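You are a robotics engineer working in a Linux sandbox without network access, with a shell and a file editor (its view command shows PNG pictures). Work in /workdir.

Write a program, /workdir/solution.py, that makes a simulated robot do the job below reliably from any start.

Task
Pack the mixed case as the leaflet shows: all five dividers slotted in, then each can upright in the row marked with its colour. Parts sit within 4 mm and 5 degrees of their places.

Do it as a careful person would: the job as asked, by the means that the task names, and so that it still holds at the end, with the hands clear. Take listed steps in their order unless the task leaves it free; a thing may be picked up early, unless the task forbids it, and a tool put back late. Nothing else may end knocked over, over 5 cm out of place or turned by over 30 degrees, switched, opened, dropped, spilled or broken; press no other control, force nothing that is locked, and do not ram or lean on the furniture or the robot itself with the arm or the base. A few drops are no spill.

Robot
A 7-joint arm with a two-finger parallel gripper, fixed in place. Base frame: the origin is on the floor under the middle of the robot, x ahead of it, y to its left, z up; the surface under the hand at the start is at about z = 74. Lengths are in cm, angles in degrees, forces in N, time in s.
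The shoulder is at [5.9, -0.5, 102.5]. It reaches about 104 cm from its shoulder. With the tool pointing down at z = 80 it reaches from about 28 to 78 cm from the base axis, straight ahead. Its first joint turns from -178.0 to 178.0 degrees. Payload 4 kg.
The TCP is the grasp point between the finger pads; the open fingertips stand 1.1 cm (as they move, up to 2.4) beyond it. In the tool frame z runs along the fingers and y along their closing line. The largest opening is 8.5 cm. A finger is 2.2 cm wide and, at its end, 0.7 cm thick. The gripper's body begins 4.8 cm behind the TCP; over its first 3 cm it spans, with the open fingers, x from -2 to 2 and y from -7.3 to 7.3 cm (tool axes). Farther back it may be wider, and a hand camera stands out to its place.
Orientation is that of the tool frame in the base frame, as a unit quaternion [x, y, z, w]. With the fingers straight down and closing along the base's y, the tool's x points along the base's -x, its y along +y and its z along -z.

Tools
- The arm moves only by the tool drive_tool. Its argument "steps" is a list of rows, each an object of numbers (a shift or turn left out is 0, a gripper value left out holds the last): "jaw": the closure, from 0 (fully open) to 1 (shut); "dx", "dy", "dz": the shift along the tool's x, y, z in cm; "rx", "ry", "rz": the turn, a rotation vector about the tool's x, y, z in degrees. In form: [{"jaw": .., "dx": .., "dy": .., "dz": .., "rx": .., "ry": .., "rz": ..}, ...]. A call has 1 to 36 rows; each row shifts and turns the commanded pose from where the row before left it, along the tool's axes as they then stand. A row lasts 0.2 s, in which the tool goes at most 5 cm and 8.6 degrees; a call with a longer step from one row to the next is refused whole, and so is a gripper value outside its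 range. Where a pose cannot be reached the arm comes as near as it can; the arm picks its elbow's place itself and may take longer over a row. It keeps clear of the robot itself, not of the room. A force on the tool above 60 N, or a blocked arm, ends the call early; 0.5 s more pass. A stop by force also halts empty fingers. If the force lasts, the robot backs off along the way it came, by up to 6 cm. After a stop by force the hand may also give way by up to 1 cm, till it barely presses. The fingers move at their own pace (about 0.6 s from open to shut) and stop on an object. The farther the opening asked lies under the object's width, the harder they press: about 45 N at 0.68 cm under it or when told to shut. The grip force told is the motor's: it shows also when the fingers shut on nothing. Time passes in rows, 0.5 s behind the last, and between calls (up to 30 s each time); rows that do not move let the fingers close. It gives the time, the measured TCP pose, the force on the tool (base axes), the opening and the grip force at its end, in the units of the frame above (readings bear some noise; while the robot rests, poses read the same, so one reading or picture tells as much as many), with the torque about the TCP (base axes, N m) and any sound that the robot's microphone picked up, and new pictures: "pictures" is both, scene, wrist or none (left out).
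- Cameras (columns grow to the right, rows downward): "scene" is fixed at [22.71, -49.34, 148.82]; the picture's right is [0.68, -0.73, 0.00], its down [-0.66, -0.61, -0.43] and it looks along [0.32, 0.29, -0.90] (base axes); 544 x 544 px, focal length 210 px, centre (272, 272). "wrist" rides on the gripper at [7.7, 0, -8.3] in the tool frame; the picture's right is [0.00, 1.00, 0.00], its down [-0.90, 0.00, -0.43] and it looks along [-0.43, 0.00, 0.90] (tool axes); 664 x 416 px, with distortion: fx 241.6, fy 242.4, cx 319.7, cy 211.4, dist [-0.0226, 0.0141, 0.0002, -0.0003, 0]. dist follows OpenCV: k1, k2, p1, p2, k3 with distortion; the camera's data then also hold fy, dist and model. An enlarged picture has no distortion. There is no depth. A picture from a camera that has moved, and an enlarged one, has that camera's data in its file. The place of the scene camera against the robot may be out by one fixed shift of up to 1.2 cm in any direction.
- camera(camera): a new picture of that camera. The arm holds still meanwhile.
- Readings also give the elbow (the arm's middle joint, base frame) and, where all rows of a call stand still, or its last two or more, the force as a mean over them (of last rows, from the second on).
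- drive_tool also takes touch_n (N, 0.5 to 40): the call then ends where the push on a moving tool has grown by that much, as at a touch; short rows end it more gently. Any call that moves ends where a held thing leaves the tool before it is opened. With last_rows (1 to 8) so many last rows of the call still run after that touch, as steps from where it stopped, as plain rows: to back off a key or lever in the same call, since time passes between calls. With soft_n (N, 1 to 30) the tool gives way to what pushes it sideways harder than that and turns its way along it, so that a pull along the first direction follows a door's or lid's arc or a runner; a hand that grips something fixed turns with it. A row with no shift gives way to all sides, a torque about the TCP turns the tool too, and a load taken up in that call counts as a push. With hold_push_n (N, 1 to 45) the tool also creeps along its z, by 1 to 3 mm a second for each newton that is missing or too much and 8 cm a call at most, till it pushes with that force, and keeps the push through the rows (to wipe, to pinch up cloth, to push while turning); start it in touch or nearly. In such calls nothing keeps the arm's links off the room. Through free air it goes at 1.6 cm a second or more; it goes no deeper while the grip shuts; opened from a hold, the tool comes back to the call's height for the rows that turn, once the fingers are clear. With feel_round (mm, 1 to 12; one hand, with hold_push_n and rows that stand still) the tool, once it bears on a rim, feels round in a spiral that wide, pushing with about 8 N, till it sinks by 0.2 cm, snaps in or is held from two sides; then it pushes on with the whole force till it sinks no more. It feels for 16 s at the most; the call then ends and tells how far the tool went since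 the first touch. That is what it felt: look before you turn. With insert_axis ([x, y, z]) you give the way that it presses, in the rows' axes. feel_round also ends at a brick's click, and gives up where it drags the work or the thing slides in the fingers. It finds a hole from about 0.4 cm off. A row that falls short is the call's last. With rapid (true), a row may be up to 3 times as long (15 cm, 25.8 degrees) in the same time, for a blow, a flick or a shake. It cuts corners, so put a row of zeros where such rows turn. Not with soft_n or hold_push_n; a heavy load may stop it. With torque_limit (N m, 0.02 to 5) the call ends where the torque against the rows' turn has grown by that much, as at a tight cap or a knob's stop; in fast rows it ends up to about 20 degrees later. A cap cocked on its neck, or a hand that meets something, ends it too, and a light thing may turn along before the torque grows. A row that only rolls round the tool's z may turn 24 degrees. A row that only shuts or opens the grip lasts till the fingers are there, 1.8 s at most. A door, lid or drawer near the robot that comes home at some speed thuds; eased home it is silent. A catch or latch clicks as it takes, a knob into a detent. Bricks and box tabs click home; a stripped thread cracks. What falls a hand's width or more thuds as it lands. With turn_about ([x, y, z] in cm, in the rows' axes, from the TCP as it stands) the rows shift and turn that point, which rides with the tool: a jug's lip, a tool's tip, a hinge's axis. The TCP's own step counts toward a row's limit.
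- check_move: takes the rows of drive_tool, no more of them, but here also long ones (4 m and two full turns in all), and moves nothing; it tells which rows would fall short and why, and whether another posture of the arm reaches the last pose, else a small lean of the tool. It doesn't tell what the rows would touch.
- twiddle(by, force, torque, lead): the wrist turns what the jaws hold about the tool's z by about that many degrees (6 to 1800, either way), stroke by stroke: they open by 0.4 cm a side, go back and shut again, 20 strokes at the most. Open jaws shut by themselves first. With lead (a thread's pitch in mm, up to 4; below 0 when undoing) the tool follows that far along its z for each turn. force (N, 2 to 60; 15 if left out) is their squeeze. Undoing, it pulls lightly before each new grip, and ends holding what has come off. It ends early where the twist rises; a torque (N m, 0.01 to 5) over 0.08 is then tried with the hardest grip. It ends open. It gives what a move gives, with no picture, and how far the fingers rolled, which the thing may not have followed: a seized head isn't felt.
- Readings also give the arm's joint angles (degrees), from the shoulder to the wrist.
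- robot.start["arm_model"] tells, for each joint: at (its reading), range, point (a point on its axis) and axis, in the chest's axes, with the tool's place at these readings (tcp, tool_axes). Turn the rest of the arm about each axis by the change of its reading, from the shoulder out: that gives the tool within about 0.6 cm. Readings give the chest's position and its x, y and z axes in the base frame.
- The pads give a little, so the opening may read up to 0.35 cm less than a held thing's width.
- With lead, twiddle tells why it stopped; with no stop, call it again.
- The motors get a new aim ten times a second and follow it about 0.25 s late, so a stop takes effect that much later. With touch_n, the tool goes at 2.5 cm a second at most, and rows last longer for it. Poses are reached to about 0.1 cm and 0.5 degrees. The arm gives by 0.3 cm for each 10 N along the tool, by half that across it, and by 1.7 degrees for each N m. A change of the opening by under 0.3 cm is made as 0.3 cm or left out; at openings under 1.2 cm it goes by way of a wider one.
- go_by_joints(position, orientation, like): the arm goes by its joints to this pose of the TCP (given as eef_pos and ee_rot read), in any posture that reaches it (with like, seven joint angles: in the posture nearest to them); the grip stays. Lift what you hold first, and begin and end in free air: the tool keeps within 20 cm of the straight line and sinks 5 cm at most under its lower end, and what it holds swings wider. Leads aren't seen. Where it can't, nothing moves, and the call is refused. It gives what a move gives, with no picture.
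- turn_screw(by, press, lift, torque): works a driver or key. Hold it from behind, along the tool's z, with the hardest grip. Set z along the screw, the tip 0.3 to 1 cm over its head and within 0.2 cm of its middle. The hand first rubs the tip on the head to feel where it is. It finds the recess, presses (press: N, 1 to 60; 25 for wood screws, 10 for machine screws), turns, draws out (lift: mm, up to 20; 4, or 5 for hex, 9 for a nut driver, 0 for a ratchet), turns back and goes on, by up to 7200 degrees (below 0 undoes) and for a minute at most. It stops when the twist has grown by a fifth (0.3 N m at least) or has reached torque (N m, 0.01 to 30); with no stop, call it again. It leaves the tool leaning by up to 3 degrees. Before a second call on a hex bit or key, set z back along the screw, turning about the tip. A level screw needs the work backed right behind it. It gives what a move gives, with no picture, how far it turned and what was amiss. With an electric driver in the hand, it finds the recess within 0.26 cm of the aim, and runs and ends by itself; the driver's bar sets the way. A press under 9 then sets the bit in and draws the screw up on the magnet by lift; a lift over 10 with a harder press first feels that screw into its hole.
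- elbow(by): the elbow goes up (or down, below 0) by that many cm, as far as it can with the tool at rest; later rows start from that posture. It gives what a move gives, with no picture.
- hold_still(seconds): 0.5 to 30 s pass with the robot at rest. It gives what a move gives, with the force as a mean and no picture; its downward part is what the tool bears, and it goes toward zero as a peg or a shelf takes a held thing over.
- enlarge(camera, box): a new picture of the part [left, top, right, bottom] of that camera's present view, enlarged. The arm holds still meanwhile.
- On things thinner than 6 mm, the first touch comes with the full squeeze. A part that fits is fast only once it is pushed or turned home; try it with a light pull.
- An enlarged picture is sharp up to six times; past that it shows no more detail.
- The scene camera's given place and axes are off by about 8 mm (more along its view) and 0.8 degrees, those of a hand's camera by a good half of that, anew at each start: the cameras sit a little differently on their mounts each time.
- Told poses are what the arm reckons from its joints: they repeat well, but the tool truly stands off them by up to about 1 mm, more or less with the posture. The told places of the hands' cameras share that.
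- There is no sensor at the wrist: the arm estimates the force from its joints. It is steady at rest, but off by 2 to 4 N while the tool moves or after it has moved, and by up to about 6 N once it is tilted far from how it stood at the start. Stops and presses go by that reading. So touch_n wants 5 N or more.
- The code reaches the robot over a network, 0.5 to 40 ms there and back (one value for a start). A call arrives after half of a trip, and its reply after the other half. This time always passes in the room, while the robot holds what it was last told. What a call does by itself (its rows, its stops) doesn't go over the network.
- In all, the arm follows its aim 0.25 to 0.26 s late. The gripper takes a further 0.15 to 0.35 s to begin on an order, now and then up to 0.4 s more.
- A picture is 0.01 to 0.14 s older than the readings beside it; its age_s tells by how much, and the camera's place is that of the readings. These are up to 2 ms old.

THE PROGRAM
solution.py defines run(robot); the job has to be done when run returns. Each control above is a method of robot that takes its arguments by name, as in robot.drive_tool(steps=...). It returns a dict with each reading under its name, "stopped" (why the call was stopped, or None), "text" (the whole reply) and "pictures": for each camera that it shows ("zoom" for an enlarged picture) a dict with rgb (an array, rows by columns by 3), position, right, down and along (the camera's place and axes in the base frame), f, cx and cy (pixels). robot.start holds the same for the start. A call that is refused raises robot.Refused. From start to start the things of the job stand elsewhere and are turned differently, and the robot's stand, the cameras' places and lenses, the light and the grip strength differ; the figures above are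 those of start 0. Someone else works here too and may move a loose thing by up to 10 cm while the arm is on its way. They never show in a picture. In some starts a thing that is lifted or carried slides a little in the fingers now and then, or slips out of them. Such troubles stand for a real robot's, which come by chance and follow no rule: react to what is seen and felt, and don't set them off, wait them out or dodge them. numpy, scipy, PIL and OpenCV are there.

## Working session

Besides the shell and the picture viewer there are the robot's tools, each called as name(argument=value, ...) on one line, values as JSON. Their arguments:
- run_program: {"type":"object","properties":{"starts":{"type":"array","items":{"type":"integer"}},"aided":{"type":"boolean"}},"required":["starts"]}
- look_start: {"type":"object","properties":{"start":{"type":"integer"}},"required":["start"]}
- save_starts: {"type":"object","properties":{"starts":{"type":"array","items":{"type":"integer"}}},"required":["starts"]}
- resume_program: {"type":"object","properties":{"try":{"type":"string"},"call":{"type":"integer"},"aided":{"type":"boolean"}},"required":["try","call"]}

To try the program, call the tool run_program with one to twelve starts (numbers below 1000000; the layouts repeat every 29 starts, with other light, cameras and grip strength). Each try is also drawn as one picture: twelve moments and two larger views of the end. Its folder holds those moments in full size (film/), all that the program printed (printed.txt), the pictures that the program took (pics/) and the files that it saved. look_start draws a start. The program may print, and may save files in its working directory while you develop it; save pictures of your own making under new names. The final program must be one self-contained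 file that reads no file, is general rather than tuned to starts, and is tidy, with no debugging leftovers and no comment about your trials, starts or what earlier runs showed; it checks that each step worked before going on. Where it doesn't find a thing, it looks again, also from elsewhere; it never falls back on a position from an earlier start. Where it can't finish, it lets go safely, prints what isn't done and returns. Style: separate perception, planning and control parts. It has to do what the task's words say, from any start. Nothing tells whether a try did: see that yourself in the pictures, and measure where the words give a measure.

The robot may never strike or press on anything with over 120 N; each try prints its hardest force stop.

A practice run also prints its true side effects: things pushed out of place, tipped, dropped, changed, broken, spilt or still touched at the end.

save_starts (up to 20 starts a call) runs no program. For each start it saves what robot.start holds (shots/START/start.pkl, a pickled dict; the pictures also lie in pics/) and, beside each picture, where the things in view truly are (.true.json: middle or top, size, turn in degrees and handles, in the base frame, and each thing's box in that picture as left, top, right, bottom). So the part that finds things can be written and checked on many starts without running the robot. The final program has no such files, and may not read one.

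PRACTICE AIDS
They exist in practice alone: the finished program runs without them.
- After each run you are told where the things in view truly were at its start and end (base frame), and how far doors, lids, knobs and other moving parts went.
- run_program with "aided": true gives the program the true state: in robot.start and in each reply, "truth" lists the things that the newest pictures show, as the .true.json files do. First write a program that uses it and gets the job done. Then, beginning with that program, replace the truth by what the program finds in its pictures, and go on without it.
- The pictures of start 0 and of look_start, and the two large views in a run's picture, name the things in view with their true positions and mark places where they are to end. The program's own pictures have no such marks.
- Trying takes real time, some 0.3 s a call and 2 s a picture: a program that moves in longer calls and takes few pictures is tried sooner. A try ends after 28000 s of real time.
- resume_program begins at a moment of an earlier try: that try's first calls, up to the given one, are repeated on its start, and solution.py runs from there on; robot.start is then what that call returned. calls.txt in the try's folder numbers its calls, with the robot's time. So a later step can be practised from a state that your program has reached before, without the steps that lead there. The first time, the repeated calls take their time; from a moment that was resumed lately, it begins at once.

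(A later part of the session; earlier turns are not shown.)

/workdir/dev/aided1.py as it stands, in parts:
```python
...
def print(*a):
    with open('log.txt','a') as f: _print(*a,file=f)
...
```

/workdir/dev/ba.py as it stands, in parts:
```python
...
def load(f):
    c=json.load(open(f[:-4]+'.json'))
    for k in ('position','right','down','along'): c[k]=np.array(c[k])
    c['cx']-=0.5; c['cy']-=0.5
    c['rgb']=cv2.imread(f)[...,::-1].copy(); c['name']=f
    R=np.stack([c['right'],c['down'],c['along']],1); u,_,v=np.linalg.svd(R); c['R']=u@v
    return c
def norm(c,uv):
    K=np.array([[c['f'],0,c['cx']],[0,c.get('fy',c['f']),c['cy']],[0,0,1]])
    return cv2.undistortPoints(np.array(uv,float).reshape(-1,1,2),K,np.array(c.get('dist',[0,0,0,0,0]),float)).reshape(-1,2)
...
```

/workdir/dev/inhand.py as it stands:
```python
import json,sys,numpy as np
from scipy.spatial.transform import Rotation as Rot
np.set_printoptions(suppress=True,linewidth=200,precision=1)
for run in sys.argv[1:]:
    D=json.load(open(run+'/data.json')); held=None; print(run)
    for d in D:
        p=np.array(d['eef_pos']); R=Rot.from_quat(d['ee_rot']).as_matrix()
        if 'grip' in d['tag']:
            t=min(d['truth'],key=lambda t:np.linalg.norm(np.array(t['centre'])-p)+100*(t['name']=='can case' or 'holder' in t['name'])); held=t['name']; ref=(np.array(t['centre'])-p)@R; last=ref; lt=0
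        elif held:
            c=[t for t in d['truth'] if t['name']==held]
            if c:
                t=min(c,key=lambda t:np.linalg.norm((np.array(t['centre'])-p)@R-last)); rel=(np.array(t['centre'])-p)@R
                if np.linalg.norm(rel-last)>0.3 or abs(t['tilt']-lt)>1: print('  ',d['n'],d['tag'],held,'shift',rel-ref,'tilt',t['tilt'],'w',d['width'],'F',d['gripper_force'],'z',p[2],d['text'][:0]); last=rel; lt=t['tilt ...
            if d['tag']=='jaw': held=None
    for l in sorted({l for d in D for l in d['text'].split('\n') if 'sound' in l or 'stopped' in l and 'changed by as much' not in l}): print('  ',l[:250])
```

run_program(starts=[2,4,6,7,9,10,12,13], aided=true)

```text
start 2: the program ran to its end; ended at 415 s after 250 calls; force stops 0; side effects: none; picture: runs/010_start2/film.png
truly, at the start (base frame, cm): can case middle [47.4, -12.0, 77.9], turned -91.0 degrees; long divider middle [57.0, 13.1, 78.3], turned 5.0 degrees; long divider middle [57.3, 9.7, 78.3], turned 5.0 degrees; short divider middle [45.2, -33.1, 78.3], turned -1.0 degrees; short divider middle [45.1, -36.5, 78.3], turned -1.0 degrees; short divider middle [45.1, -39.9, 78.3], turned -1.0 degrees; pale ale can middle [50.9, 35.6, 81.8], turned -105.0 degrees; pale ale can middle [38.0, 35.6, 81.8], turned 60.0 degrees; pale ale can middle [69.8, 24.2, 81.8], turned -95.0 degrees; lager can middle [38.8, 23.6, 81.8], turned -39.0 degrees; lager can middle [58.8, 21.3, 81.8], turned -113.0 degrees; lager can middle [65.5, -12.3, 81.8], turned 155.0 degrees; red ale can middle [39.0, -49.0, 81.8], turned -70.0 degrees; red ale can middle [49.1, -47.4, 81.8], turned -108.0 degrees; red ale can middle [70.0, -24.2, 81.8], turned 151.0 degrees; stout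 can middle [38.6, -62.8, 81.8], turned 161.0 degrees
truly, at the end (base frame, cm): can case middle [47.5, -11.9, 77.9], turned -91.0 degrees; long divider middle [51.1, -11.9, 77.9], turned -91.0 degrees; long divider middle [43.9, -11.8, 77.9], turned -91.0 degrees; short divider middle [47.5, -11.9, 77.9], turned -1.0 degrees; short divider middle [47.7, -4.7, 77.9], turned -1.0 degrees; short divider middle [47.3, -19.1, 77.9], turned -1.0 degrees; pale ale can middle [54.8, -1.3, 82.2], turned 81.0 degrees; pale ale can middle [40.5, -0.9, 82.2], turned -34.0 degrees; pale ale can middle [47.6, -1.2, 82.2], turned -162.0 degrees; lager can middle [40.2, -8.2, 82.2], turned -120.0 degrees; lager can middle [54.8, -8.5, 82.2], turned 89.0 degrees; lager can middle [47.6, -8.4, 82.2], turned 121.0 degrees; red ale can middle [40.2, -15.2, 82.2], turned 15.0 degrees; red ale can middle [54.7, -15.7, 82.2], turned 164.0 degrees; red ale can middle [47.4, -15.4, 82.2], turned -144.0 degrees; stout can middle [38.6, -62.8, 81.8], turned 161.0 degrees

start 4: the program ran to its end; ended at 365 s after 250 calls; force stops 0; side effects: mc red ale on the floor; picture: runs/010_start4/film.png
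truly, at the start (base frame, cm): can case middle [44.0, 2.6, 77.9], turned -95.0 degrees; long divider middle [44.5, 29.8, 78.3], turned 5.0 degrees; long divider middle [44.8, 26.5, 78.3], turned 5.0 degrees; short divider middle [45.5, -17.4, 78.3], turned 0.0 degrees; short divider middle [45.5, -20.8, 78.3], turned 0.0 degrees; short divider middle [45.5, -24.2, 78.3], turned 0.0 degrees; pale ale can middle [34.1, 51.9, 81.8], turned -123.0 degrees; pale ale can middle [46.3, 49.5, 81.8], turned -19.0 degrees; pale ale can middle [76.1, 41.8, 81.8], turned 16.0 degrees; lager can middle [30.6, 37.2, 81.8], turned 149.0 degrees; lager can middle [44.8, 39.3, 81.8], turned 97.0 degrees; lager can middle [65.2, 29.9, 81.8], turned 75.0 degrees; red ale can middle [33.7, -31.9, 81.8], turned -159.0 degrees; red ale can middle [63.9, -10.3, 81.8], turned 109.0 degrees; red ale can middle [66.9, -26.0, 81.8], turned -28.0 degrees; stout can middle [34.2, -43.2, 81.8], turned -74.0 degrees
truly, at the end (base frame, cm): can case middle [44.0, 2.7, 77.9], turned -95.0 degrees; long divider middle [47.0, 2.2, 81.7], turned 90.0 degrees; long divider middle [41.3, 5.2, 77.9], turned 53.0 degrees; short divider middle [44.5, 1.9, 85.1], turned -5.0 degrees; short divider middle [53.3, -21.6, 78.2], turned -5.0 degrees; short divider middle [43.0, -6.7, 80.9], turned 10.0 degrees; pale ale can middle [38.5, 14.1, 82.2], turned 132.0 degrees; pale ale can middle [50.8, 5.8, 81.9], turned -100.0 degrees; pale ale can middle [76.1, 41.8, 81.8], turned 16.0 degrees; lager can middle [37.2, 7.6, 82.3], turned 49.0 degrees; lager can middle [41.7, 28.8, 80.1], turned -158.0 degrees; lager can middle [43.0, 4.9, 89.5], turned -5.0 degrees; red ale can middle [50.4, -0.1, 89.8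], turned -124.0 degrees; red ale can middle [43.3, -3.2, 82.3], turned 31.0 degrees; stout can middle [34.3, -16.8, 79.1], turned -103.0 degrees; stout can middle [57.2, -48.1, 81.8], turned -2.0 degrees

start 6: the program ran to its end; ended at 417 s after 250 calls; force stops 0; side effects: none; picture: runs/010_start6/film.png
truly, at the start (base frame, cm): can case middle [41.8, -2.3, 77.9], turned -92.0 degrees; long divider middle [46.2, 20.9, 78.3], turned 1.0 degrees; long divider middle [46.3, 17.5, 78.3], turned 1.0 degrees; short divider middle [49.8, -25.0, 78.3], turned -2.0 degrees; short divider middle [49.7, -28.4, 78.3], turned -2.0 degrees; short divider middle [49.6, -31.8, 78.3], turned -2.0 degrees; pale ale can middle [35.2, 52.3, 81.8], turned 58.0 degrees; pale ale can middle [36.6, 40.5, 81.8], turned 89.0 degrees; pale ale can middle [58.9, 41.3, 81.8], turned 43.0 degrees; lager can middle [38.2, 29.5, 81.8], turned -107.0 degrees; lager can middle [54.1, 31.2, 81.8], turned -83.0 degrees; lager can middle [62.4, 4.3, 81.8], turned 94.0 degrees; red ale can middle [37.3, -43.1, 81.8], turned -80.0 degrees; red ale can middle [60.1, -47.4, 81.8], turned 70.0 degrees; red ale can middle [68.1, -29.9, 81.8], turned -151.0 degrees; stout can middle [37.4, -57.0, 81.8], turned 12.0 degrees
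truly, at the end (base frame, cm): can case middle [41.8, -2.3, 77.9], turned -92.0 degrees; long divider middle [45.4, -2.5, 77.9], turned -92.0 degrees; long divider middle [38.3, -2.2, 77.9], turned -92.0 degrees; short divider middle [41.8, -2.3, 77.9], turned -2.0 degrees; short divider middle [42.1, 4.9, 77.9], turned -2.0 degrees; short divider middle [41.6, -9.5, 77.9], turned -2.0 degrees; pale ale can middle [49.4, 8.3, 82.2], turned -50.0 degrees; pale ale can middle [34.9, 8.7, 82.2], turned -11.0 degrees; pale ale can middle [42.1, 8.4, 82.2], turned -41.0 degrees; lager can middle [34.7, 1.7, 82.2], turned 164.0 degrees; lager can middle [41.9, 1.4, 82.2], turned -163.0 degrees; lager can middle [49.1, 1.2, 82.2], turned -48.0 degrees; red ale can middle [34.5, -5.8, 82.2], turned 17.0 degrees; red ale can middle [60.1, -47.4, 81.8], turned 70.0 degrees; red ale can middle [49.0, -6.1, 82.2], turned 98.0 degrees; stout can middle [34.4, -13.0, 82.2], turned 116.0 degrees

start 7: the program ran to its end; ended at 411 s after 250 calls; force stops 0; side effects: none; picture: runs/010_start7/film.png
truly, at the start (base frame, cm): can case middle [40.3, -3.1, 77.9], turned -88.0 degrees; long divider middle [44.7, 22.2, 78.3], turned -11.0 degrees; long divider middle [44.0, 18.9, 78.3], turned -11.0 degrees; short divider middle [45.5, -22.4, 78.3], turned 0.0 degrees; short divider middle [45.5, -25.8, 78.3], turned 0.0 degrees; short divider middle [45.5, -29.2, 78.3], turned 0.0 degrees; pale ale can middle [34.9, 46.2, 81.8], turned 67.0 degrees; pale ale can middle [45.7, 40.0, 81.8], turned 109.0 degrees; pale ale can middle [58.1, 46.4, 81.8], turned -148.0 degrees; lager can middle [33.4, 34.6, 81.8], turned -125.0 degrees; lager can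 middle [67.6, 28.8, 81.8], turned 116.0 degrees; lager can middle [60.2, 2.5, 81.8], turned -148.0 degrees; red ale can middle [31.3, -38.0, 81.8], turned 94.0 degrees; red ale can middle [48.5, -37.5, 81.8], turned -118.0 degrees; red ale can middle [75.8, -39.0, 81.8], turned -121.0 degrees; stout can middle [31.8, -56.6, 81.8], turned -137.0 degrees
truly, at the end (base frame, cm): can case middle [40.3, -3.1, 77.9], turned -88.0 degrees; long divider middle [43.8, -3.0, 77.9], turned -88.0 degrees; long divider middle [36.8, -3.2, 77.9], turned -88.0 degrees; short divider middle [40.3, -3.2, 77.9], turned 2.0 degrees; short divider middle [40.1, 4.1, 77.9], turned 2.0 degrees; short divider middle [40.5, -10.2, 77.9], turned 2.0 degrees; pale ale can middle [32.7, 7.4, 82.2], turned -34.0 degrees; pale ale can middle [47.1, 7.8, 82.2], turned 21.0 degrees; pale ale can middle [40.0, 7.8, 82.2], turned 127.0 degrees; lager can middle [33.0, 0.3, 82.2], turned 140.0 degrees; lager can middle [57.0, 34.2, 77.3], turned 57.0 degrees; lager can middle [47.2, 0.8, 82.2], turned 77.0 degrees; red ale can middle [33.4, -6.9, 82.2], turned -162.0 degrees; red ale can middle [47.5, -6.4, 82.2], turned 149.0 degrees; red ale can middle [75.8, -39.0, 81.8], turned -121.0 degrees; stout can middle [33.4, -14.0, 82.2], turned -18.0 degrees

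start 9: the program ran to its end; ended at 394 s after 250 calls; force stops 0; side effects: none; picture: runs/010_start9/film.png
truly, at the start (base frame, cm): can case middle [50.6, -7.0, 77.9], turned -94.0 degrees; long divider middle [46.8, 16.6, 78.3], turned 1.0 degrees; long divider middle [46.9, 13.2, 78.3], turned 1.0 degrees; short divider middle [49.7, -29.5, 78.3], turned -15.0 degrees; short divider middle [48.8, -32.8, 78.3], turned -15.0 degrees; short divider middle [47.9, -36.1, 78.3], turned -15.0 degrees; pale ale can middle [40.5, 47.1, 81.8], turned 109.0 degrees; pale ale can middle [61.7, 39.7, 81.8], turned -62.0 degrees; pale ale can middle [49.6, 36.5, 81.8], turned 103.0 degrees; lager can middle [40.1, 27.1, 81.8], turned 12.0 degrees; lager can middle [52.7, 25.1, 81.8], turned -98.0 degrees; lager can middle [71.6, 19.4, 81.8], turned -169.0 degrees; red ale can middle [37.9, -47.1, 81.8], turned 162.0 degrees; red ale can middle [69.0, -27.5, 81.8], turned 58.0 degrees; red ale can middle [73.1, -44.7, 81.8], turned -57.0 degrees; stout can middle [34.7, -59.2, 81.8], turned -174.0 degrees
truly, at the end (base frame, cm): can case middle [50.6, -7.0, 77.9], turned -94.0 degrees; long divider middle [54.2, -7.2, 77.9], turned -94.0 degrees; long divider middle [47.1, -6.7, 77.9], turned -94.0 degrees; short divider middle [50.6, -7.0, 77.9], turned -4.0 degrees; short divider middle [51.2, 0.3, 77.9], turned -4.0 degrees; short divider middle [50.1, -14.2, 77.9], turned -4.0 degrees; pale ale can middle [58.5, 3.2, 82.2], turned 6.0 degrees; pale ale can middle [51.4, 3.9, 82.2], turned -147.0 degrees; pale ale can middle [44.2, 4.4, 82.2], turned -2.0 degrees; lager can middle [43.8, -2.7, 82.2], turned -75.0 degrees; lager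 can middle [58.0, -3.8, 82.2], turned 94.0 degrees; lager can middle [50.9, -3.4, 82.2], turned 125.0 degrees; red ale can middle [43.3, -10.1, 82.2], turned -101.0 degrees; red ale can middle [57.3, -11.2, 82.2], turned -58.0 degrees; red ale can middle [73.1, -44.7, 81.8], turned -57.0 degrees; stout can middle [42.5, -17.2, 82.2], turned -69.0 degrees

start 10: the program ran to its end; ended at 405 s after 250 calls; force stops 0; side effects: none; picture: runs/010_start10/film.png
truly, at the start (base frame, cm): can case middle [41.0, -2.3, 77.9], turned -89.0 degrees; long divider middle [48.5, 20.7, 78.3], turned -2.0 degrees; long divider middle [48.3, 17.3, 78.3], turned -2.0 degrees; short divider middle [42.1, -22.2, 78.3], turned -4.0 degrees; short divider middle [41.9, -25.6, 78.3], turned -4.0 degrees; short divider middle [41.6, -29.0, 78.3], turned -4.0 degrees; pale ale can middle [29.6, 46.9, 81.8], turned -10.0 degrees; pale ale can middle [47.0, 41.4, 81.8], turned -35.0 degrees; pale ale can middle [70.8, 38.7, 81.8], turned -92.0 degrees; lager can middle [28.6, 31.3, 81.8], turned -48.0 degrees; lager can middle [39.7, 29.3, 81.8], turned -107.0 degrees; lager can middle [60.7, 29.1, 81.8], turned -109.0 degrees; red ale can middle [29.5, -37.0, 81.8], turned 98.0 degrees; red ale can middle [41.1, -37.6, 81.8], turned -151.0 degrees; red ale can middle [58.9, -26.6, 81.8], turned 4.0 degrees; stout can middle [30.1, -52.4, 81.8], turned -79.0 degrees
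truly, at the end (base frame, cm): can case middle [41.0, -2.4, 77.9], turned -89.0 degrees; long divider middle [44.5, -2.3, 77.9], turned -89.0 degrees; long divider middle [37.4, -2.4, 77.9], turned -89.0 degrees; short divider middle [41.0, -2.4, 77.9], turned 1.0 degrees; short divider middle [40.9, 4.8, 77.9], turned 1.0 degrees; short divider middle [41.1, -9.6, 77.9], turned 1.0 degrees; pale ale can middle [33.7, 8.3, 82.2], turned -118.0 degrees; pale ale can middle [47.8, 8.4, 82.2], turned -124.0 degrees; pale ale can middle [70.8, 38.7, 81.8], turned -92.0 degrees; lager can middle [33.9, 1.0, 82.2], turned -131.0 degrees; lager can middle [48.2, 1.3, 82.2], turned 78.0 degrees; lager can middle [40.9, 1.1, 82.2], turned 179.0 degrees; red ale can middle [33.8, -6.3, 82.2], turned -159.0 degrees; red ale can middle [48.2, -5.9, 82.2], turned 122.0 degrees; red ale can middle [41.1, -6.0, 82.2], turned 76.0 degrees; stout can middle [33.9, -13.3, 82.2], turned 33.0 degrees

start 12: the program ran to its end; ended at 409 s after 250 calls; force stops 0; side effects: none; picture: runs/010_start12/film.png
truly, at the start (base frame, cm): can case middle [46.0, -1.1, 77.9], turned 92.0 degrees; long divider middle [50.5, 21.9, 78.3], turned 0.0 degrees; long divider middle [50.5, 18.5, 78.3], turned 0.0 degrees; short divider middle [52.2, -22.6, 78.3], turned 2.0 degrees; short divider middle [52.4, -26.0, 78.3], turned 2.0 degrees; short divider middle [52.5, -29.4, 78.3], turned 2.0 degrees; pale ale can middle [48.8, 51.8, 81.8], turned 174.0 degrees; pale ale can middle [42.0, 42.3, 81.8], turned -16.0 degrees; pale ale can middle [61.4, 42.2, 81.8], turned 48.0 degrees; lager can middle [39.2, 31.9, 81.8], turned -122.0 degrees; lager can middle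 [51.8, 29.8, 81.8], turned -95.0 degrees; lager can middle [67.6, 27.5, 81.8], turned -85.0 degrees; red ale can middle [44.9, -37.3, 81.8], turned -88.0 degrees; red ale can middle [72.7, -33.7, 81.8], turned 124.0 degrees; red ale can middle [68.9, -9.5, 81.8], turned -30.0 degrees; stout can middle [38.3, -51.2, 81.8], turned 150.0 degrees
truly, at the end (base frame, cm): can case middle [46.1, -1.5, 77.9], turned 92.0 degrees; long divider middle [42.5, -1.6, 77.9], turned -88.0 degrees; long divider middle [49.7, -1.3, 77.9], turned -88.0 degrees; short divider middle [46.0, -1.5, 77.9], turned 2.0 degrees; short divider middle [46.4, -8.7, 77.9], turned 2.0 degrees; short divider middle [45.8, 5.7, 77.9], turned 2.0 degrees; pale ale can middle [39.2, -12.5, 82.2], turned 168.0 degrees; pale ale can middle [53.6, -12.1, 82.2], turned -19.0 degrees; pale ale can middle [46.5, -12.2, 82.2], turned 56.0 degrees; lager can middle [53.5, -4.9, 82.2], turned 61.0 degrees; lager can middle [39.0, -5.2, 82.2], turned -81.0 degrees; lager can middle [46.1, -5.3, 82.2], turned -62.0 degrees; red ale can middle [53.0, 2.2, 82.2], turned -177.0 degrees; red ale can middle [72.7, -33.7, 81.8], turned 124.0 degrees; red ale can middle [38.8, 1.8, 82.2], turned -64.0 degrees; stout can middle [52.8, 9.6, 82.2], turned 164.0 degrees

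start 13: the program ran to its end; ended at 419 s after 250 calls; force stops 0; side effects: none; picture: runs/010_start13/film.png
truly, at the start (base frame, cm): can case middle [52.9, -11.2, 77.9], turned -179.0 degrees; long divider middle [53.5, 11.7, 78.3], turned -5.0 degrees; long divider middle [53.2, 8.4, 78.3], turned -5.0 degrees; short divider middle [52.4, -32.5, 78.3], turned -2.0 degrees; short divider middle [52.3, -35.9, 78.3], turned -2.0 degrees; short divider middle [52.1, -39.3, 78.3], turned -2.0 degrees; pale ale can middle [38.8, 42.3, 81.8], turned -70.0 degrees; pale ale can middle [75.9, 22.1, 81.8], turned 95.0 degrees; pale ale can middle [59.5, 38.0, 81.8], turned 98.0 degrees; lager can middle [39.1, 19.2, 81.8], turned 102.0 degrees; lager can middle [48.2, 22.6, 81.8], turned -95.0 degrees; lager can middle [62.4, 21.6, 81.8], turned -100.0 degrees; red ale can middle [41.4, -48.2, 81.8], turned -97.0 degrees; red ale can middle [69.6, -30.4, 81.8], turned 107.0 degrees; red ale can middle [33.8, -35.9, 81.8], turned -70.0 degrees; stout can middle [42.0, -59.4, 81.8], turned 166.0 degrees
truly, at the end (base frame, cm): can case middle [52.9, -11.1, 77.9], turned -179.0 degrees; long divider middle [52.9, -14.6, 77.9], turned 1.0 degrees; long divider middle [52.8, -7.5, 77.9], turned 1.0 degrees; short divider middle [52.9, -11.1, 77.9], turned -89.0 degrees; short divider middle [60.0, -11.0, 77.9], turned -89.0 degrees; short divider middle [45.7, -11.2, 77.9], turned -89.0 degrees; pale ale can middle [63.6, -3.7, 82.2], turned 104.0 degrees; pale ale can middle [75.9, 22.1, 81.8], turned 95.0 degrees; pale ale can middle [63.6, -18.1, 82.2], turned -72.0 degrees; lager can middle [56.4, -3.8, 82.2], turned -63.0 degrees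; lager can middle [56.6, -18.3, 82.2], turned -77.0 degrees; lager can middle [56.3, -10.9, 82.2], turned 105.0 degrees; red ale can middle [49.4, -18.2, 82.2], turned 2.0 degrees; red ale can middle [49.3, -11.0, 82.2], turned 89.0 degrees; red ale can middle [49.2, -4.1, 82.2], turned -62.0 degrees; stout can middle [42.0, -4.0, 82.2], turned -179.0 degrees
```

```bash
cd /workdir; python3 dev/inhand.py runs/010_start{2,4,6,7,9,10,12,13} | cut -c1-200 | awk '/^runs/{n=0} {n++; if(n<14) print}'; for s in 2 6 7 9 10 12 13; do echo $s $(grep SEAT runs/010_start$s/log.txt | awk '{printf "%.1f ", $2}'); done; grep -h -E "DIV|CAN" runs/010_*/log.txt | awk '$NF<1.5' | cut -c1-80; cat > dev/moves.py <<'EOF'
import json,sys,numpy as np
for run in sys.argv[1:]:
    D=json.load(open(run+'/data.json')); known=[]
    for d in D:
        p=np.array(d['eef_pos'])
        for t in d['truth']:
            c=np.array(t['centre']); same=[k for k in known if k['name']==t['name']]
            k=min(same,key=lambda k:np.linalg.norm(k['c']-c)) if same else None
            if k is not None and np.linalg.norm(k['c']-c)<0.7: k['c']=c; continue
            cap={'can case':1,'long divider':2,'divider holder':2}.get(t['name'],3)
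            if len(same)>=cap and np.linalg.norm(c-p)>10 and np.linalg.norm(k['c']-c)<11 and abs(k['c'][2]-c[2])<0.2: print(run,d['n'],d['tag'],t['name'],k['c'],'->',c,'hand',p)
            known.append(dict(name=t['name'],c=c))
EOF
python3 dev/moves.py runs/009* runs/010_start{2,6,7,9,10,12,13} | head -30
```

```text
runs/010_start2
   73 jaw short divider shift [-0.1 -0.   2.2] tilt 0 w 2.02 F 0.0 z 83.8 
   109 jaw short divider shift [-0.1 -0.   2.3] tilt 0 w 2.02 F 0.0 z 83.81 
runs/010_start4
   31 carry long divider shift [ 0.8  3.5 17.9] tilt 98 w 0.0 F 19.2 z 100.12 
   33 go long divider shift [2.6 3.9 7.8] tilt 98 w 0.0 F 19.1 z 89.99 
   36 insert long divider shift [ 2.5  3.4 -2.6] tilt 71 w 0.0 F 19.4 z 80.76 
   37 jaw long divider shift [ 2.3  4.3 -2. ] tilt 77 w 1.95 F 0.1 z 80.95 
   54 insert long divider shift [0.1 0.1 0.6] tilt 5 w 0.29 F 19.0 z 88.75 
   55 jaw long divider shift [0.6 0.1 3.3] tilt 17 w 2.0 F 0.0 z 88.75 
   73 jaw short divider shift [-0.5  0.1  0.5] tilt 7 w 2.0 F 0.0 z 88.85 
   83 lift short divider shift [0.1 0.1 5.1] tilt 0 w 0.0 F 18.2 z 87.08 
   84 lift short divider shift [ 0.1  0.1 18.1] tilt 0 w 0.0 F 18.1 z 100.03 
   85 carry short divider shift [-0.3  7.2 11.6] tilt 7 w 0.0 F 18.3 z 99.95 
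   87 go short divider shift [-0.3  7.3  1.6] tilt 7 w 0.0 F 18.3 z 90.0 
   91 jaw short divider shift [-0.4  6.8  1.4] tilt 7 w 2.03 F 0.1 z 89.93 
runs/010_start6
   73 jaw short divider shift [-0.  -0.   2.2] tilt 0 w 1.99 F 0.0 z 83.77 
   91 jaw short divider shift [-0.  -0.   2.2] tilt 0 w 1.99 F 0.0 z 83.79 
   109 jaw short divider shift [-0.1  0.   2.1] tilt 0 w 1.99 F 0.1 z 83.76 
runs/010_start7
   73 jaw short divider shift [0.  0.1 2.2] tilt 0 w 2.0 F 0.1 z 83.9 
   84 lift short divider shift [0.1 0.1 0.3] tilt 3 w 0.28 F 32.9 z 100.03 
   109 jaw short divider shift [0.1 0.1 2.3] tilt 0 w 1.96 F 0.1 z 83.87 
   135 carry pale ale can shift [ 0.  -0.1  0.3] tilt 0 w 6.52 F 37.8 z 104.48 
   194 lift lager can shift [-4.2 -9.4 20.8] tilt 90 w 1.2 F 2.5 z 103.0 
   195 carry lager can shift [ 5.  -4.9 17.4] tilt 0 w 0.0 F 30.5 z 104.48 
   197 go lager can shift [ 5.  -5.1 16.8] tilt 0 w 0.0 F 30.6 z 103.98 
   198 insert lager can shift [ 4.9 -4.9 -1.3] tilt 0 w 0.0 F 30.4 z 85.82 
   246 jaw stout can shift [-0.  -0.2  0.3] tilt 0 w 7.48 F 0.0 z 87.25 
   stopped in row 7: the held thing left the tool; the commanded pose is now the measured one
runs/010_start9
   73 jaw short divider shift [0.  0.1 2.3] tilt 0 w 1.95 F 0.1 z 83.82 
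   91 jaw short divider shift [0.  0.1 2.3] tilt 0 w 2.0 F 0.1 z 83.79 
   109 jaw short divider shift [-0.  -0.   2.2] tilt 0 w 1.95 F 0.0 z 83.81 
runs/010_start10
   73 jaw short divider shift [-0.1  0.1  2.2] tilt 0 w 1.97 F 0.0 z 83.82 
   91 jaw short divider shift [0.1 0.  2.2] tilt 0 w 2.01 F 0.1 z 83.8 
runs/010_start12
   33 go long divider shift [ 0.1 -0.   0.4] tilt 3 w 0.28 F 22.1 z 89.94 
   36 insert long divider shift [ 0.3 -0.   0.5] tilt 6 w 0.32 F 21.6 z 87.35 
   37 jaw long divider shift [0.3 0.  5.9] tilt 0 w 2.0 F 0.1 z 87.46 
   73 jaw short divider shift [ 0.  -0.1  2.2] tilt 0 w 2.0 F 0.1 z 83.8 
   87 go short divider shift [0.  0.  0.4] tilt 3 w 0.28 F 22.0 z 90.02 
   109 jaw short divider shift [-0.1 -0.   2.2] tilt 0 w 2.0 F 0.0 z 83.79 
   150 carry pale ale can shift [-0.1 -0.   1.3] tilt 1 w 6.52 F 26.6 z 104.68 
   242 carry stout can shift [-0.  -0.   0.7] tilt 0 w 6.52 F 26.0 z 104.61 
runs/010_start13
   73 jaw short divider shift [-0.1  0.1  2.2] tilt 0 w 1.99 F 0.1 z 83.86 
   91 jaw short divider shift [-0.   0.2  2.3] tilt 1 w 1.99 F 0.0 z 83.87 
   109 jaw short divider shift [-0.1  0.1  1.3] tilt 0 w 1.99 F 0.0 z 83.87 
2 -0.4 -0.4 1.7 -0.4 1.7 0.4 0.4 0.4 0.4 0.4 0.4 0.4 0.4 0.4
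6 -0.4 -0.4 1.7 1.7 1.7 0.4 0.4 0.4 0.4 0.4 0.4 0.5 0.4 0.4
7 -0.4 -0.5 1.8 1.8 1.8 0.4 0.7 0.3 0.4 0.4 -0.9 0.3 0.4 0.7
9 -0.4 -0.4 1.8 1.8 1.8 0.4 0.4 0.4 0.4 0.4 0.4 0.4 0.4 0.4
10 -0.4 -0.4 1.7 1.7 -0.4 0.4 0.4 0.4 0.4 0.4 0.4 0.4 0.4 0.4
12 5.4 -0.4 1.8 1.7 1.7 0.4 0.5 1.7 0.4 0.4 0.4 0.4 0.4 1.0
13 -0.4 -0.4 1.8 1.8 0.8 0.4 0.4 0.4 0.4 0.4 0.4 0.4 0.4 0.3
DIV short divider 7 0.5
DIV long divider 7 1.177233393221216
DIV short divider -3.6 -0.40050678150007624
DIV long divider 3.6 1.473767555983545
```

```bash
cd /workdir; ls; ls dev src runs; cat dev/aided1.py
```

```text
dev
pics
runs
shots
solution.py
src
start0
dev:
aided1.py
ba.py
collect.py
explib.py
inhand.py
leaf.py
mont.py
moves.py

runs:
002_start1
003_start0
004_start0
005_start0
006_start0
007_start0
008_start1
008_start11
008_start14
008_start16
008_start5
008_start8
009_start3
010_start10
010_start12
010_start13
010_start2
010_start4
010_start6
010_start7
010_start9

src:
import numpy as np, math, json, itertools
from collections import namedtuple
from scipy.spatial.transform import Rotation as Rot
np.set_printoptions(suppress=True,linewidth=200,precision=2)
_print=print
def print(*a):
    with open('log.txt','a') as f: _print(*a,file=f)
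UP=np.array([0,0,1.]); SH=np.array([6,0,102.48])
def heading(a): return np.array([math.cos(math.radians(a)),math.sin(math.radians(a)),0.])
def wrap(a): return (a+180)%360-180
def azim(p): return math.degrees(math.atan2(p[1],p[0]-6))
class Pose(namedtuple('Pose','p yaw tilt',defaults=(0.,))):
    @property
    def R(s): return np.column_stack([heading(s.yaw),heading(s.yaw-90),-UP])@Rot.from_euler('y',s.tilt,degrees=True).as_matrix()
    def at(s,z): return s._replace(p=np.r_[s.p[:2],z])
def reach(ps): return np.linalg.norm(ps.p-30.95*ps.R[:,2]-SH)
def clamp(ps):
    while reach(ps)>72.3: ps=ps._replace(p=ps.p-0.2*heading(azim(ps.p)))
    return ps
def tip(w): return math.sqrt(5.75**2-(w/2-0.55)**2)-3.3
def hand_points(w):
    t=tip(w); h=w/2; pts=[]
    chain=[(1.1,h,t),(1.1,h+.7,t),(1.1,h+1.35,t-.7),(1.1,h+1.35,t-3.7),(1.5,h+3.2,t-4.3),(1.5,6.25+.09*w,-6.3-.3*w)]
    for a,b in zip(chain,chain[1:]):
        for q in np.linspace(a,b,5):
            pts+=[q*[i,j,1] for i in(-1,0,1) for j in(-1,1)]
    pts+=[(x,y,z) for x,z in((-5.4,-8.5),(6.3,-9.5),(8.6,-8.2),(9.8,-10.8),(2,-4.9),(-2,-4.9)) for y in(-1.6,0,1.6)]
    pts+=[4.2*heading(a)+[0,0,z] for a in range(0,360,30) for z in(-10.3,-16,-24)]
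    return np.array(pts,float)
def clear(ps,w,cans):
    P=ps.p+hand_points(w)@ps.R.T; d=9.
    for c in cans:
        r=np.linalg.norm(P[:,:2]-c[:2],axis=1)-3.3; z=P[:,2]-89.7
        d=min(d,np.where((r>0)&(z>0),np.hypot(r,z),np.maximum(r,z)).min())
    return d
class Arm:
    def __init__(s,robot): s.r=robot; s.n=0; s.data=[]; s.up(robot.start,'start')
    def up(s,r,tag):
        s.n+=1
        if 'eef_pos' in r:
            s.last=r; s.p=np.array(r['eef_pos'],float); s.R=Rot.from_quat(r['ee_rot']).as_matrix(); s.q=np.array(r['joint angles'])
        s.truth=r.get('truth') or []
        s.data.append(dict(n=s.n-1,tag=tag,truth=s.truth,stopped=r['stopped'],text=r['text'] if r['stopped'] or 'sound' in r['text'] else '',**{k:s.last[k] for k in('t','eef_pos','ee_rot','width','force','ft_torque','gripper_force','joint angles')}))
    @property
    def pose(s): return Pose(s.p,math.degrees(math.atan2(s.R[0,1],-s.R[1,1])),math.degrees(math.asin(s.R[2,0])))
    def go(s,*poses,step=4.5,tag='go',**kw):
        rows=[];pc,Rc=s.p,s.R; a=s.pose
        for b in poses:
            y0=azim(a.p)+wrap(a.yaw-azim(a.p)); y1=azim(b.p)+wrap(b.yaw-azim(b.p))
            n=max(1,math.ceil(np.linalg.norm(b.p-a.p)/step),math.ceil(math.hypot(y1-y0,b.tilt-a.tilt)/7.5))
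            for k in range(1,n+1):
                f=k/n; m=Pose(a.p+(b.p-a.p)*f,y0+(y1-y0)*f,a.tilt+(b.tilt-a.tilt)*f); Rn=m.R
                d=Rc.T@(m.p-pc); rv=Rot.from_matrix(Rc.T@Rn).as_rotvec(degrees=True)
                rows.append(dict(zip(('dx','dy','dz','rx','ry','rz'),map(float,np.r_[d,rv])))); pc,Rc=m.p,Rn
            a=b
        for i in range(0,len(rows),36):
            r=s.r.drive_tool(steps=rows[i:i+36],**kw); s.up(r,tag)
            if r['stopped']: break
        print(s.n-1,tag,b.p,round(b.yaw),b.tilt,'err',s.p-b.p,Rot.from_matrix(Rc.T@s.R).as_rotvec(degrees=True),'F',r['force'],'w',r['width'],r['t'],r['stopped'] or '')
        return r['stopped']
    def jaw(s,w):
        r=s.r.drive_tool(steps=[dict(jaw=float(np.clip(1-w/8.5,0,1)))]); s.up(r,'jaw'); print(s.n-1,'jaw',w,r['width'],r['gripper_force'],r['force'],s.p)
    def pic(s,tag):
        r=s.r.camera(camera='wrist'); s.up(r,'pic:'+tag); return s.truth
def run(robot):
    a=Arm(robot)
    try: work(robot,a)
    finally: json.dump(a.data,open('data.json','w'))
def work(robot,a):
    cans=[]; racks={}
    def learn(T):
        for t in T:
            if t['name'][-3:]=='can':
                p=np.array(t['centre'])
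                if not any(np.linalg.norm(c['p']-p)<3 for c in cans): cans.append(dict(name=t['name'],p=p,done=False))
    T=robot.start['truth']; learn(T)
    a.go(a.pose.at(max(a.p[2],112)))
    for k,az in enumerate((-58,-34,-10,14,38)):
        ps=Pose(SH*[1,1,0]+50*heading(az)+120*UP,az+90,10)
        if k==0: a.up(robot.go_by_joints(position=ps.p.tolist(),orientation=Rot.from_matrix(ps.R).as_quat().tolist(),like=[az,30,0,40,0,110,90]),'joints')
        else: a.go(ps)
        learn(a.pic('survey'))
    case=[t for t in T if t['name']=='can case'][0]; c=np.array(case['centre'][:2]+[0.]); az=azim(c)
    for yaw,tilt,h,back in((az+120,10,116,3),(az+50,0,116,5),(az,25,116,-1),(az-60,0,116,5),(az-120,20,116,0)):
        R=Pose(c,yaw,tilt).R; a.go(Pose(c+h*UP+back*heading(yaw)-R@[7.7,0,-8.3],yaw,tilt)); a.pic('case')
    def upd(T):
        for t in T:
            if t['name']=='can case': case.update(t)
    def at(u,v): return np.array(case['centre'][:2]+[0.])+u*heading(case['yaw'])+v*heading(case['yaw']+90)
    def near(T,name,p): return min([t for t in T if t['name']==name]+[dict(name=name,centre=list(p+[0,0,0]),yaw=0)]*(not any(t['name']==name for t in T)),key=lambda t:np.linalg.norm(np.array(t['centre'][:2])-p[:2]))
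    for name,slots in(('long divider',[(0,-3.6,0),(0,3.6,0)]),('short divider',[(0,0,90),(-7.2,0,90),(7.2,0,90)])):
        D=sorted([t for t in T if t['name']==name],key=lambda t:abs(t['centre'][1]-c[1]))
        for d,(u,v,turn) in zip(D,slots):
            p=np.array(d['centre'][:2]+[0.]); yaw=azim(p)+(d['yaw']-azim(p)+90)%180-90
            a.go(Pose(p+102*UP-3*heading(yaw),yaw,0)); d=near(a.pic('rack'),name,p); a.jaw(2.0)
            p=np.array(d['centre'][:2]+[0.]); yaw=azim(p)+(d['yaw']-azim(p)+90)%180-90
            off=max((-3.6,3.6,0,-7,7),key=lambda o:min(1.2,clear(Pose(p+o*heading(yaw)+82*UP,yaw),2,[k['p'] for k in cans]))-0.01*abs(o-3))
            g=Pose(p+off*heading(yaw)+82*UP,yaw); print('DIV',name,off,clear(g,2,[k['p'] for k in cans]))
            a.go(g.at(92),g.at(86)); a.go(g,touch_n=8,tag='down'); a.jaw(0); a.pic('div_grip'); gz=a.p[2]; off=(a.p-p)@heading(yaw)
            a.go(g.at(gz+5),step=1.5,tag='lift'); a.go(g.at(100),step=3,tag='lift')
            y=az+(case['yaw']+turn-az+90)%180-90
            a.go(Pose(at(u,v)+off*heading(y)+100*UP,y),step=3.5,tag='carry'); upd(a.pic('div_hover'))
            h=Pose(at(u,v)+off*heading(y),y)
            a.go(h.at(gz+8),step=3); a.go(h.at(gz+7.7)); a.pic('div_low')
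            a.go(h.at(gz-1.5),step=1,touch_n=8,tag='insert'); print('SEAT',a.p[2]-gz)
            a.jaw(2); a.go(a.pose.at(102)); a.jaw(8.5)
    for row,name in enumerate(('pale ale can','lager can','red ale can','stout can')):
        if row==2:
            a.go(a.pose.at(105),Pose(SH*[1,1,0]+55*heading(-50)+108*UP,-50,25)); learn([t for t in a.pic('more') if t['centre'][1]<c[1]-20])
        for v in (-7.2,7.2,0):
            todo=[k for k in cans if k['name']==name and not k['done']]
            if not todo: continue
            k=min(todo,key=lambda k:np.linalg.norm(k['p'][:2]-SH[:2])); k['done']=True
            others=[o['p'] for o in cans if o is not k]; p=k['p']*[1,1,0]
            if reach(Pose(p+86.6*UP,0))>72.3: print('FAR',name,p); continue
            yaw=max([azim(p)+i for i in range(-135,136,15)],key=lambda y:min(1.5,clear(Pose(p+86.6*UP,y),8.5,others))-0.002*abs(y-azim(p)))
            a.go(a.pose.at(98),clamp(Pose(p+98*UP,yaw))); t=near(a.pic('can'),name,p); p=np.array(t['centre'][:2]+[0.])
            g=Pose(p+86.6*UP,yaw); print('CAN',name,p,clear(g,8.5,others))
            a.go(clamp(g.at(92))); a.go(g,touch_n=8,tag='down'); a.jaw(0); a.pic('can_grip'); gz=a.p[2]; off=(a.p-p)@heading(yaw)
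            a.go(clamp(g.at(gz+3)),step=1.5,tag='lift'); a.go(clamp(g.at(96)),clamp(g.at(104.5)),step=3,tag='lift')
            u=-10.8+7.2*row; q=at(u,v)
            y=min([y for y in case['yaw']+45+90*np.arange(4) if abs(wrap(y-azim(q)))<140],key=lambda y:np.linalg.norm(q+7.7*heading(y)-at(0,0))+0.01*abs(wrap(y-azim(q))))
            a.go(Pose(q+off*heading(y)+104.5*UP,y),step=3.5,tag='carry'); upd(a.pic('can_hover'))
            h=Pose(at(u,v)+off*heading(y),y)
            a.go(h.at(104)); a.go(h.at(gz-1),step=1,touch_n=8,tag='insert'); print('SEAT',a.p[2]-gz)
            a.jaw(7.5); a.go(a.pose.at(98)); a.jaw(8.5); k['p']=at(u,v)
    a.go(a.pose.at(110),Pose(at(0,0)+110*UP,az)); a.pic('end')
```

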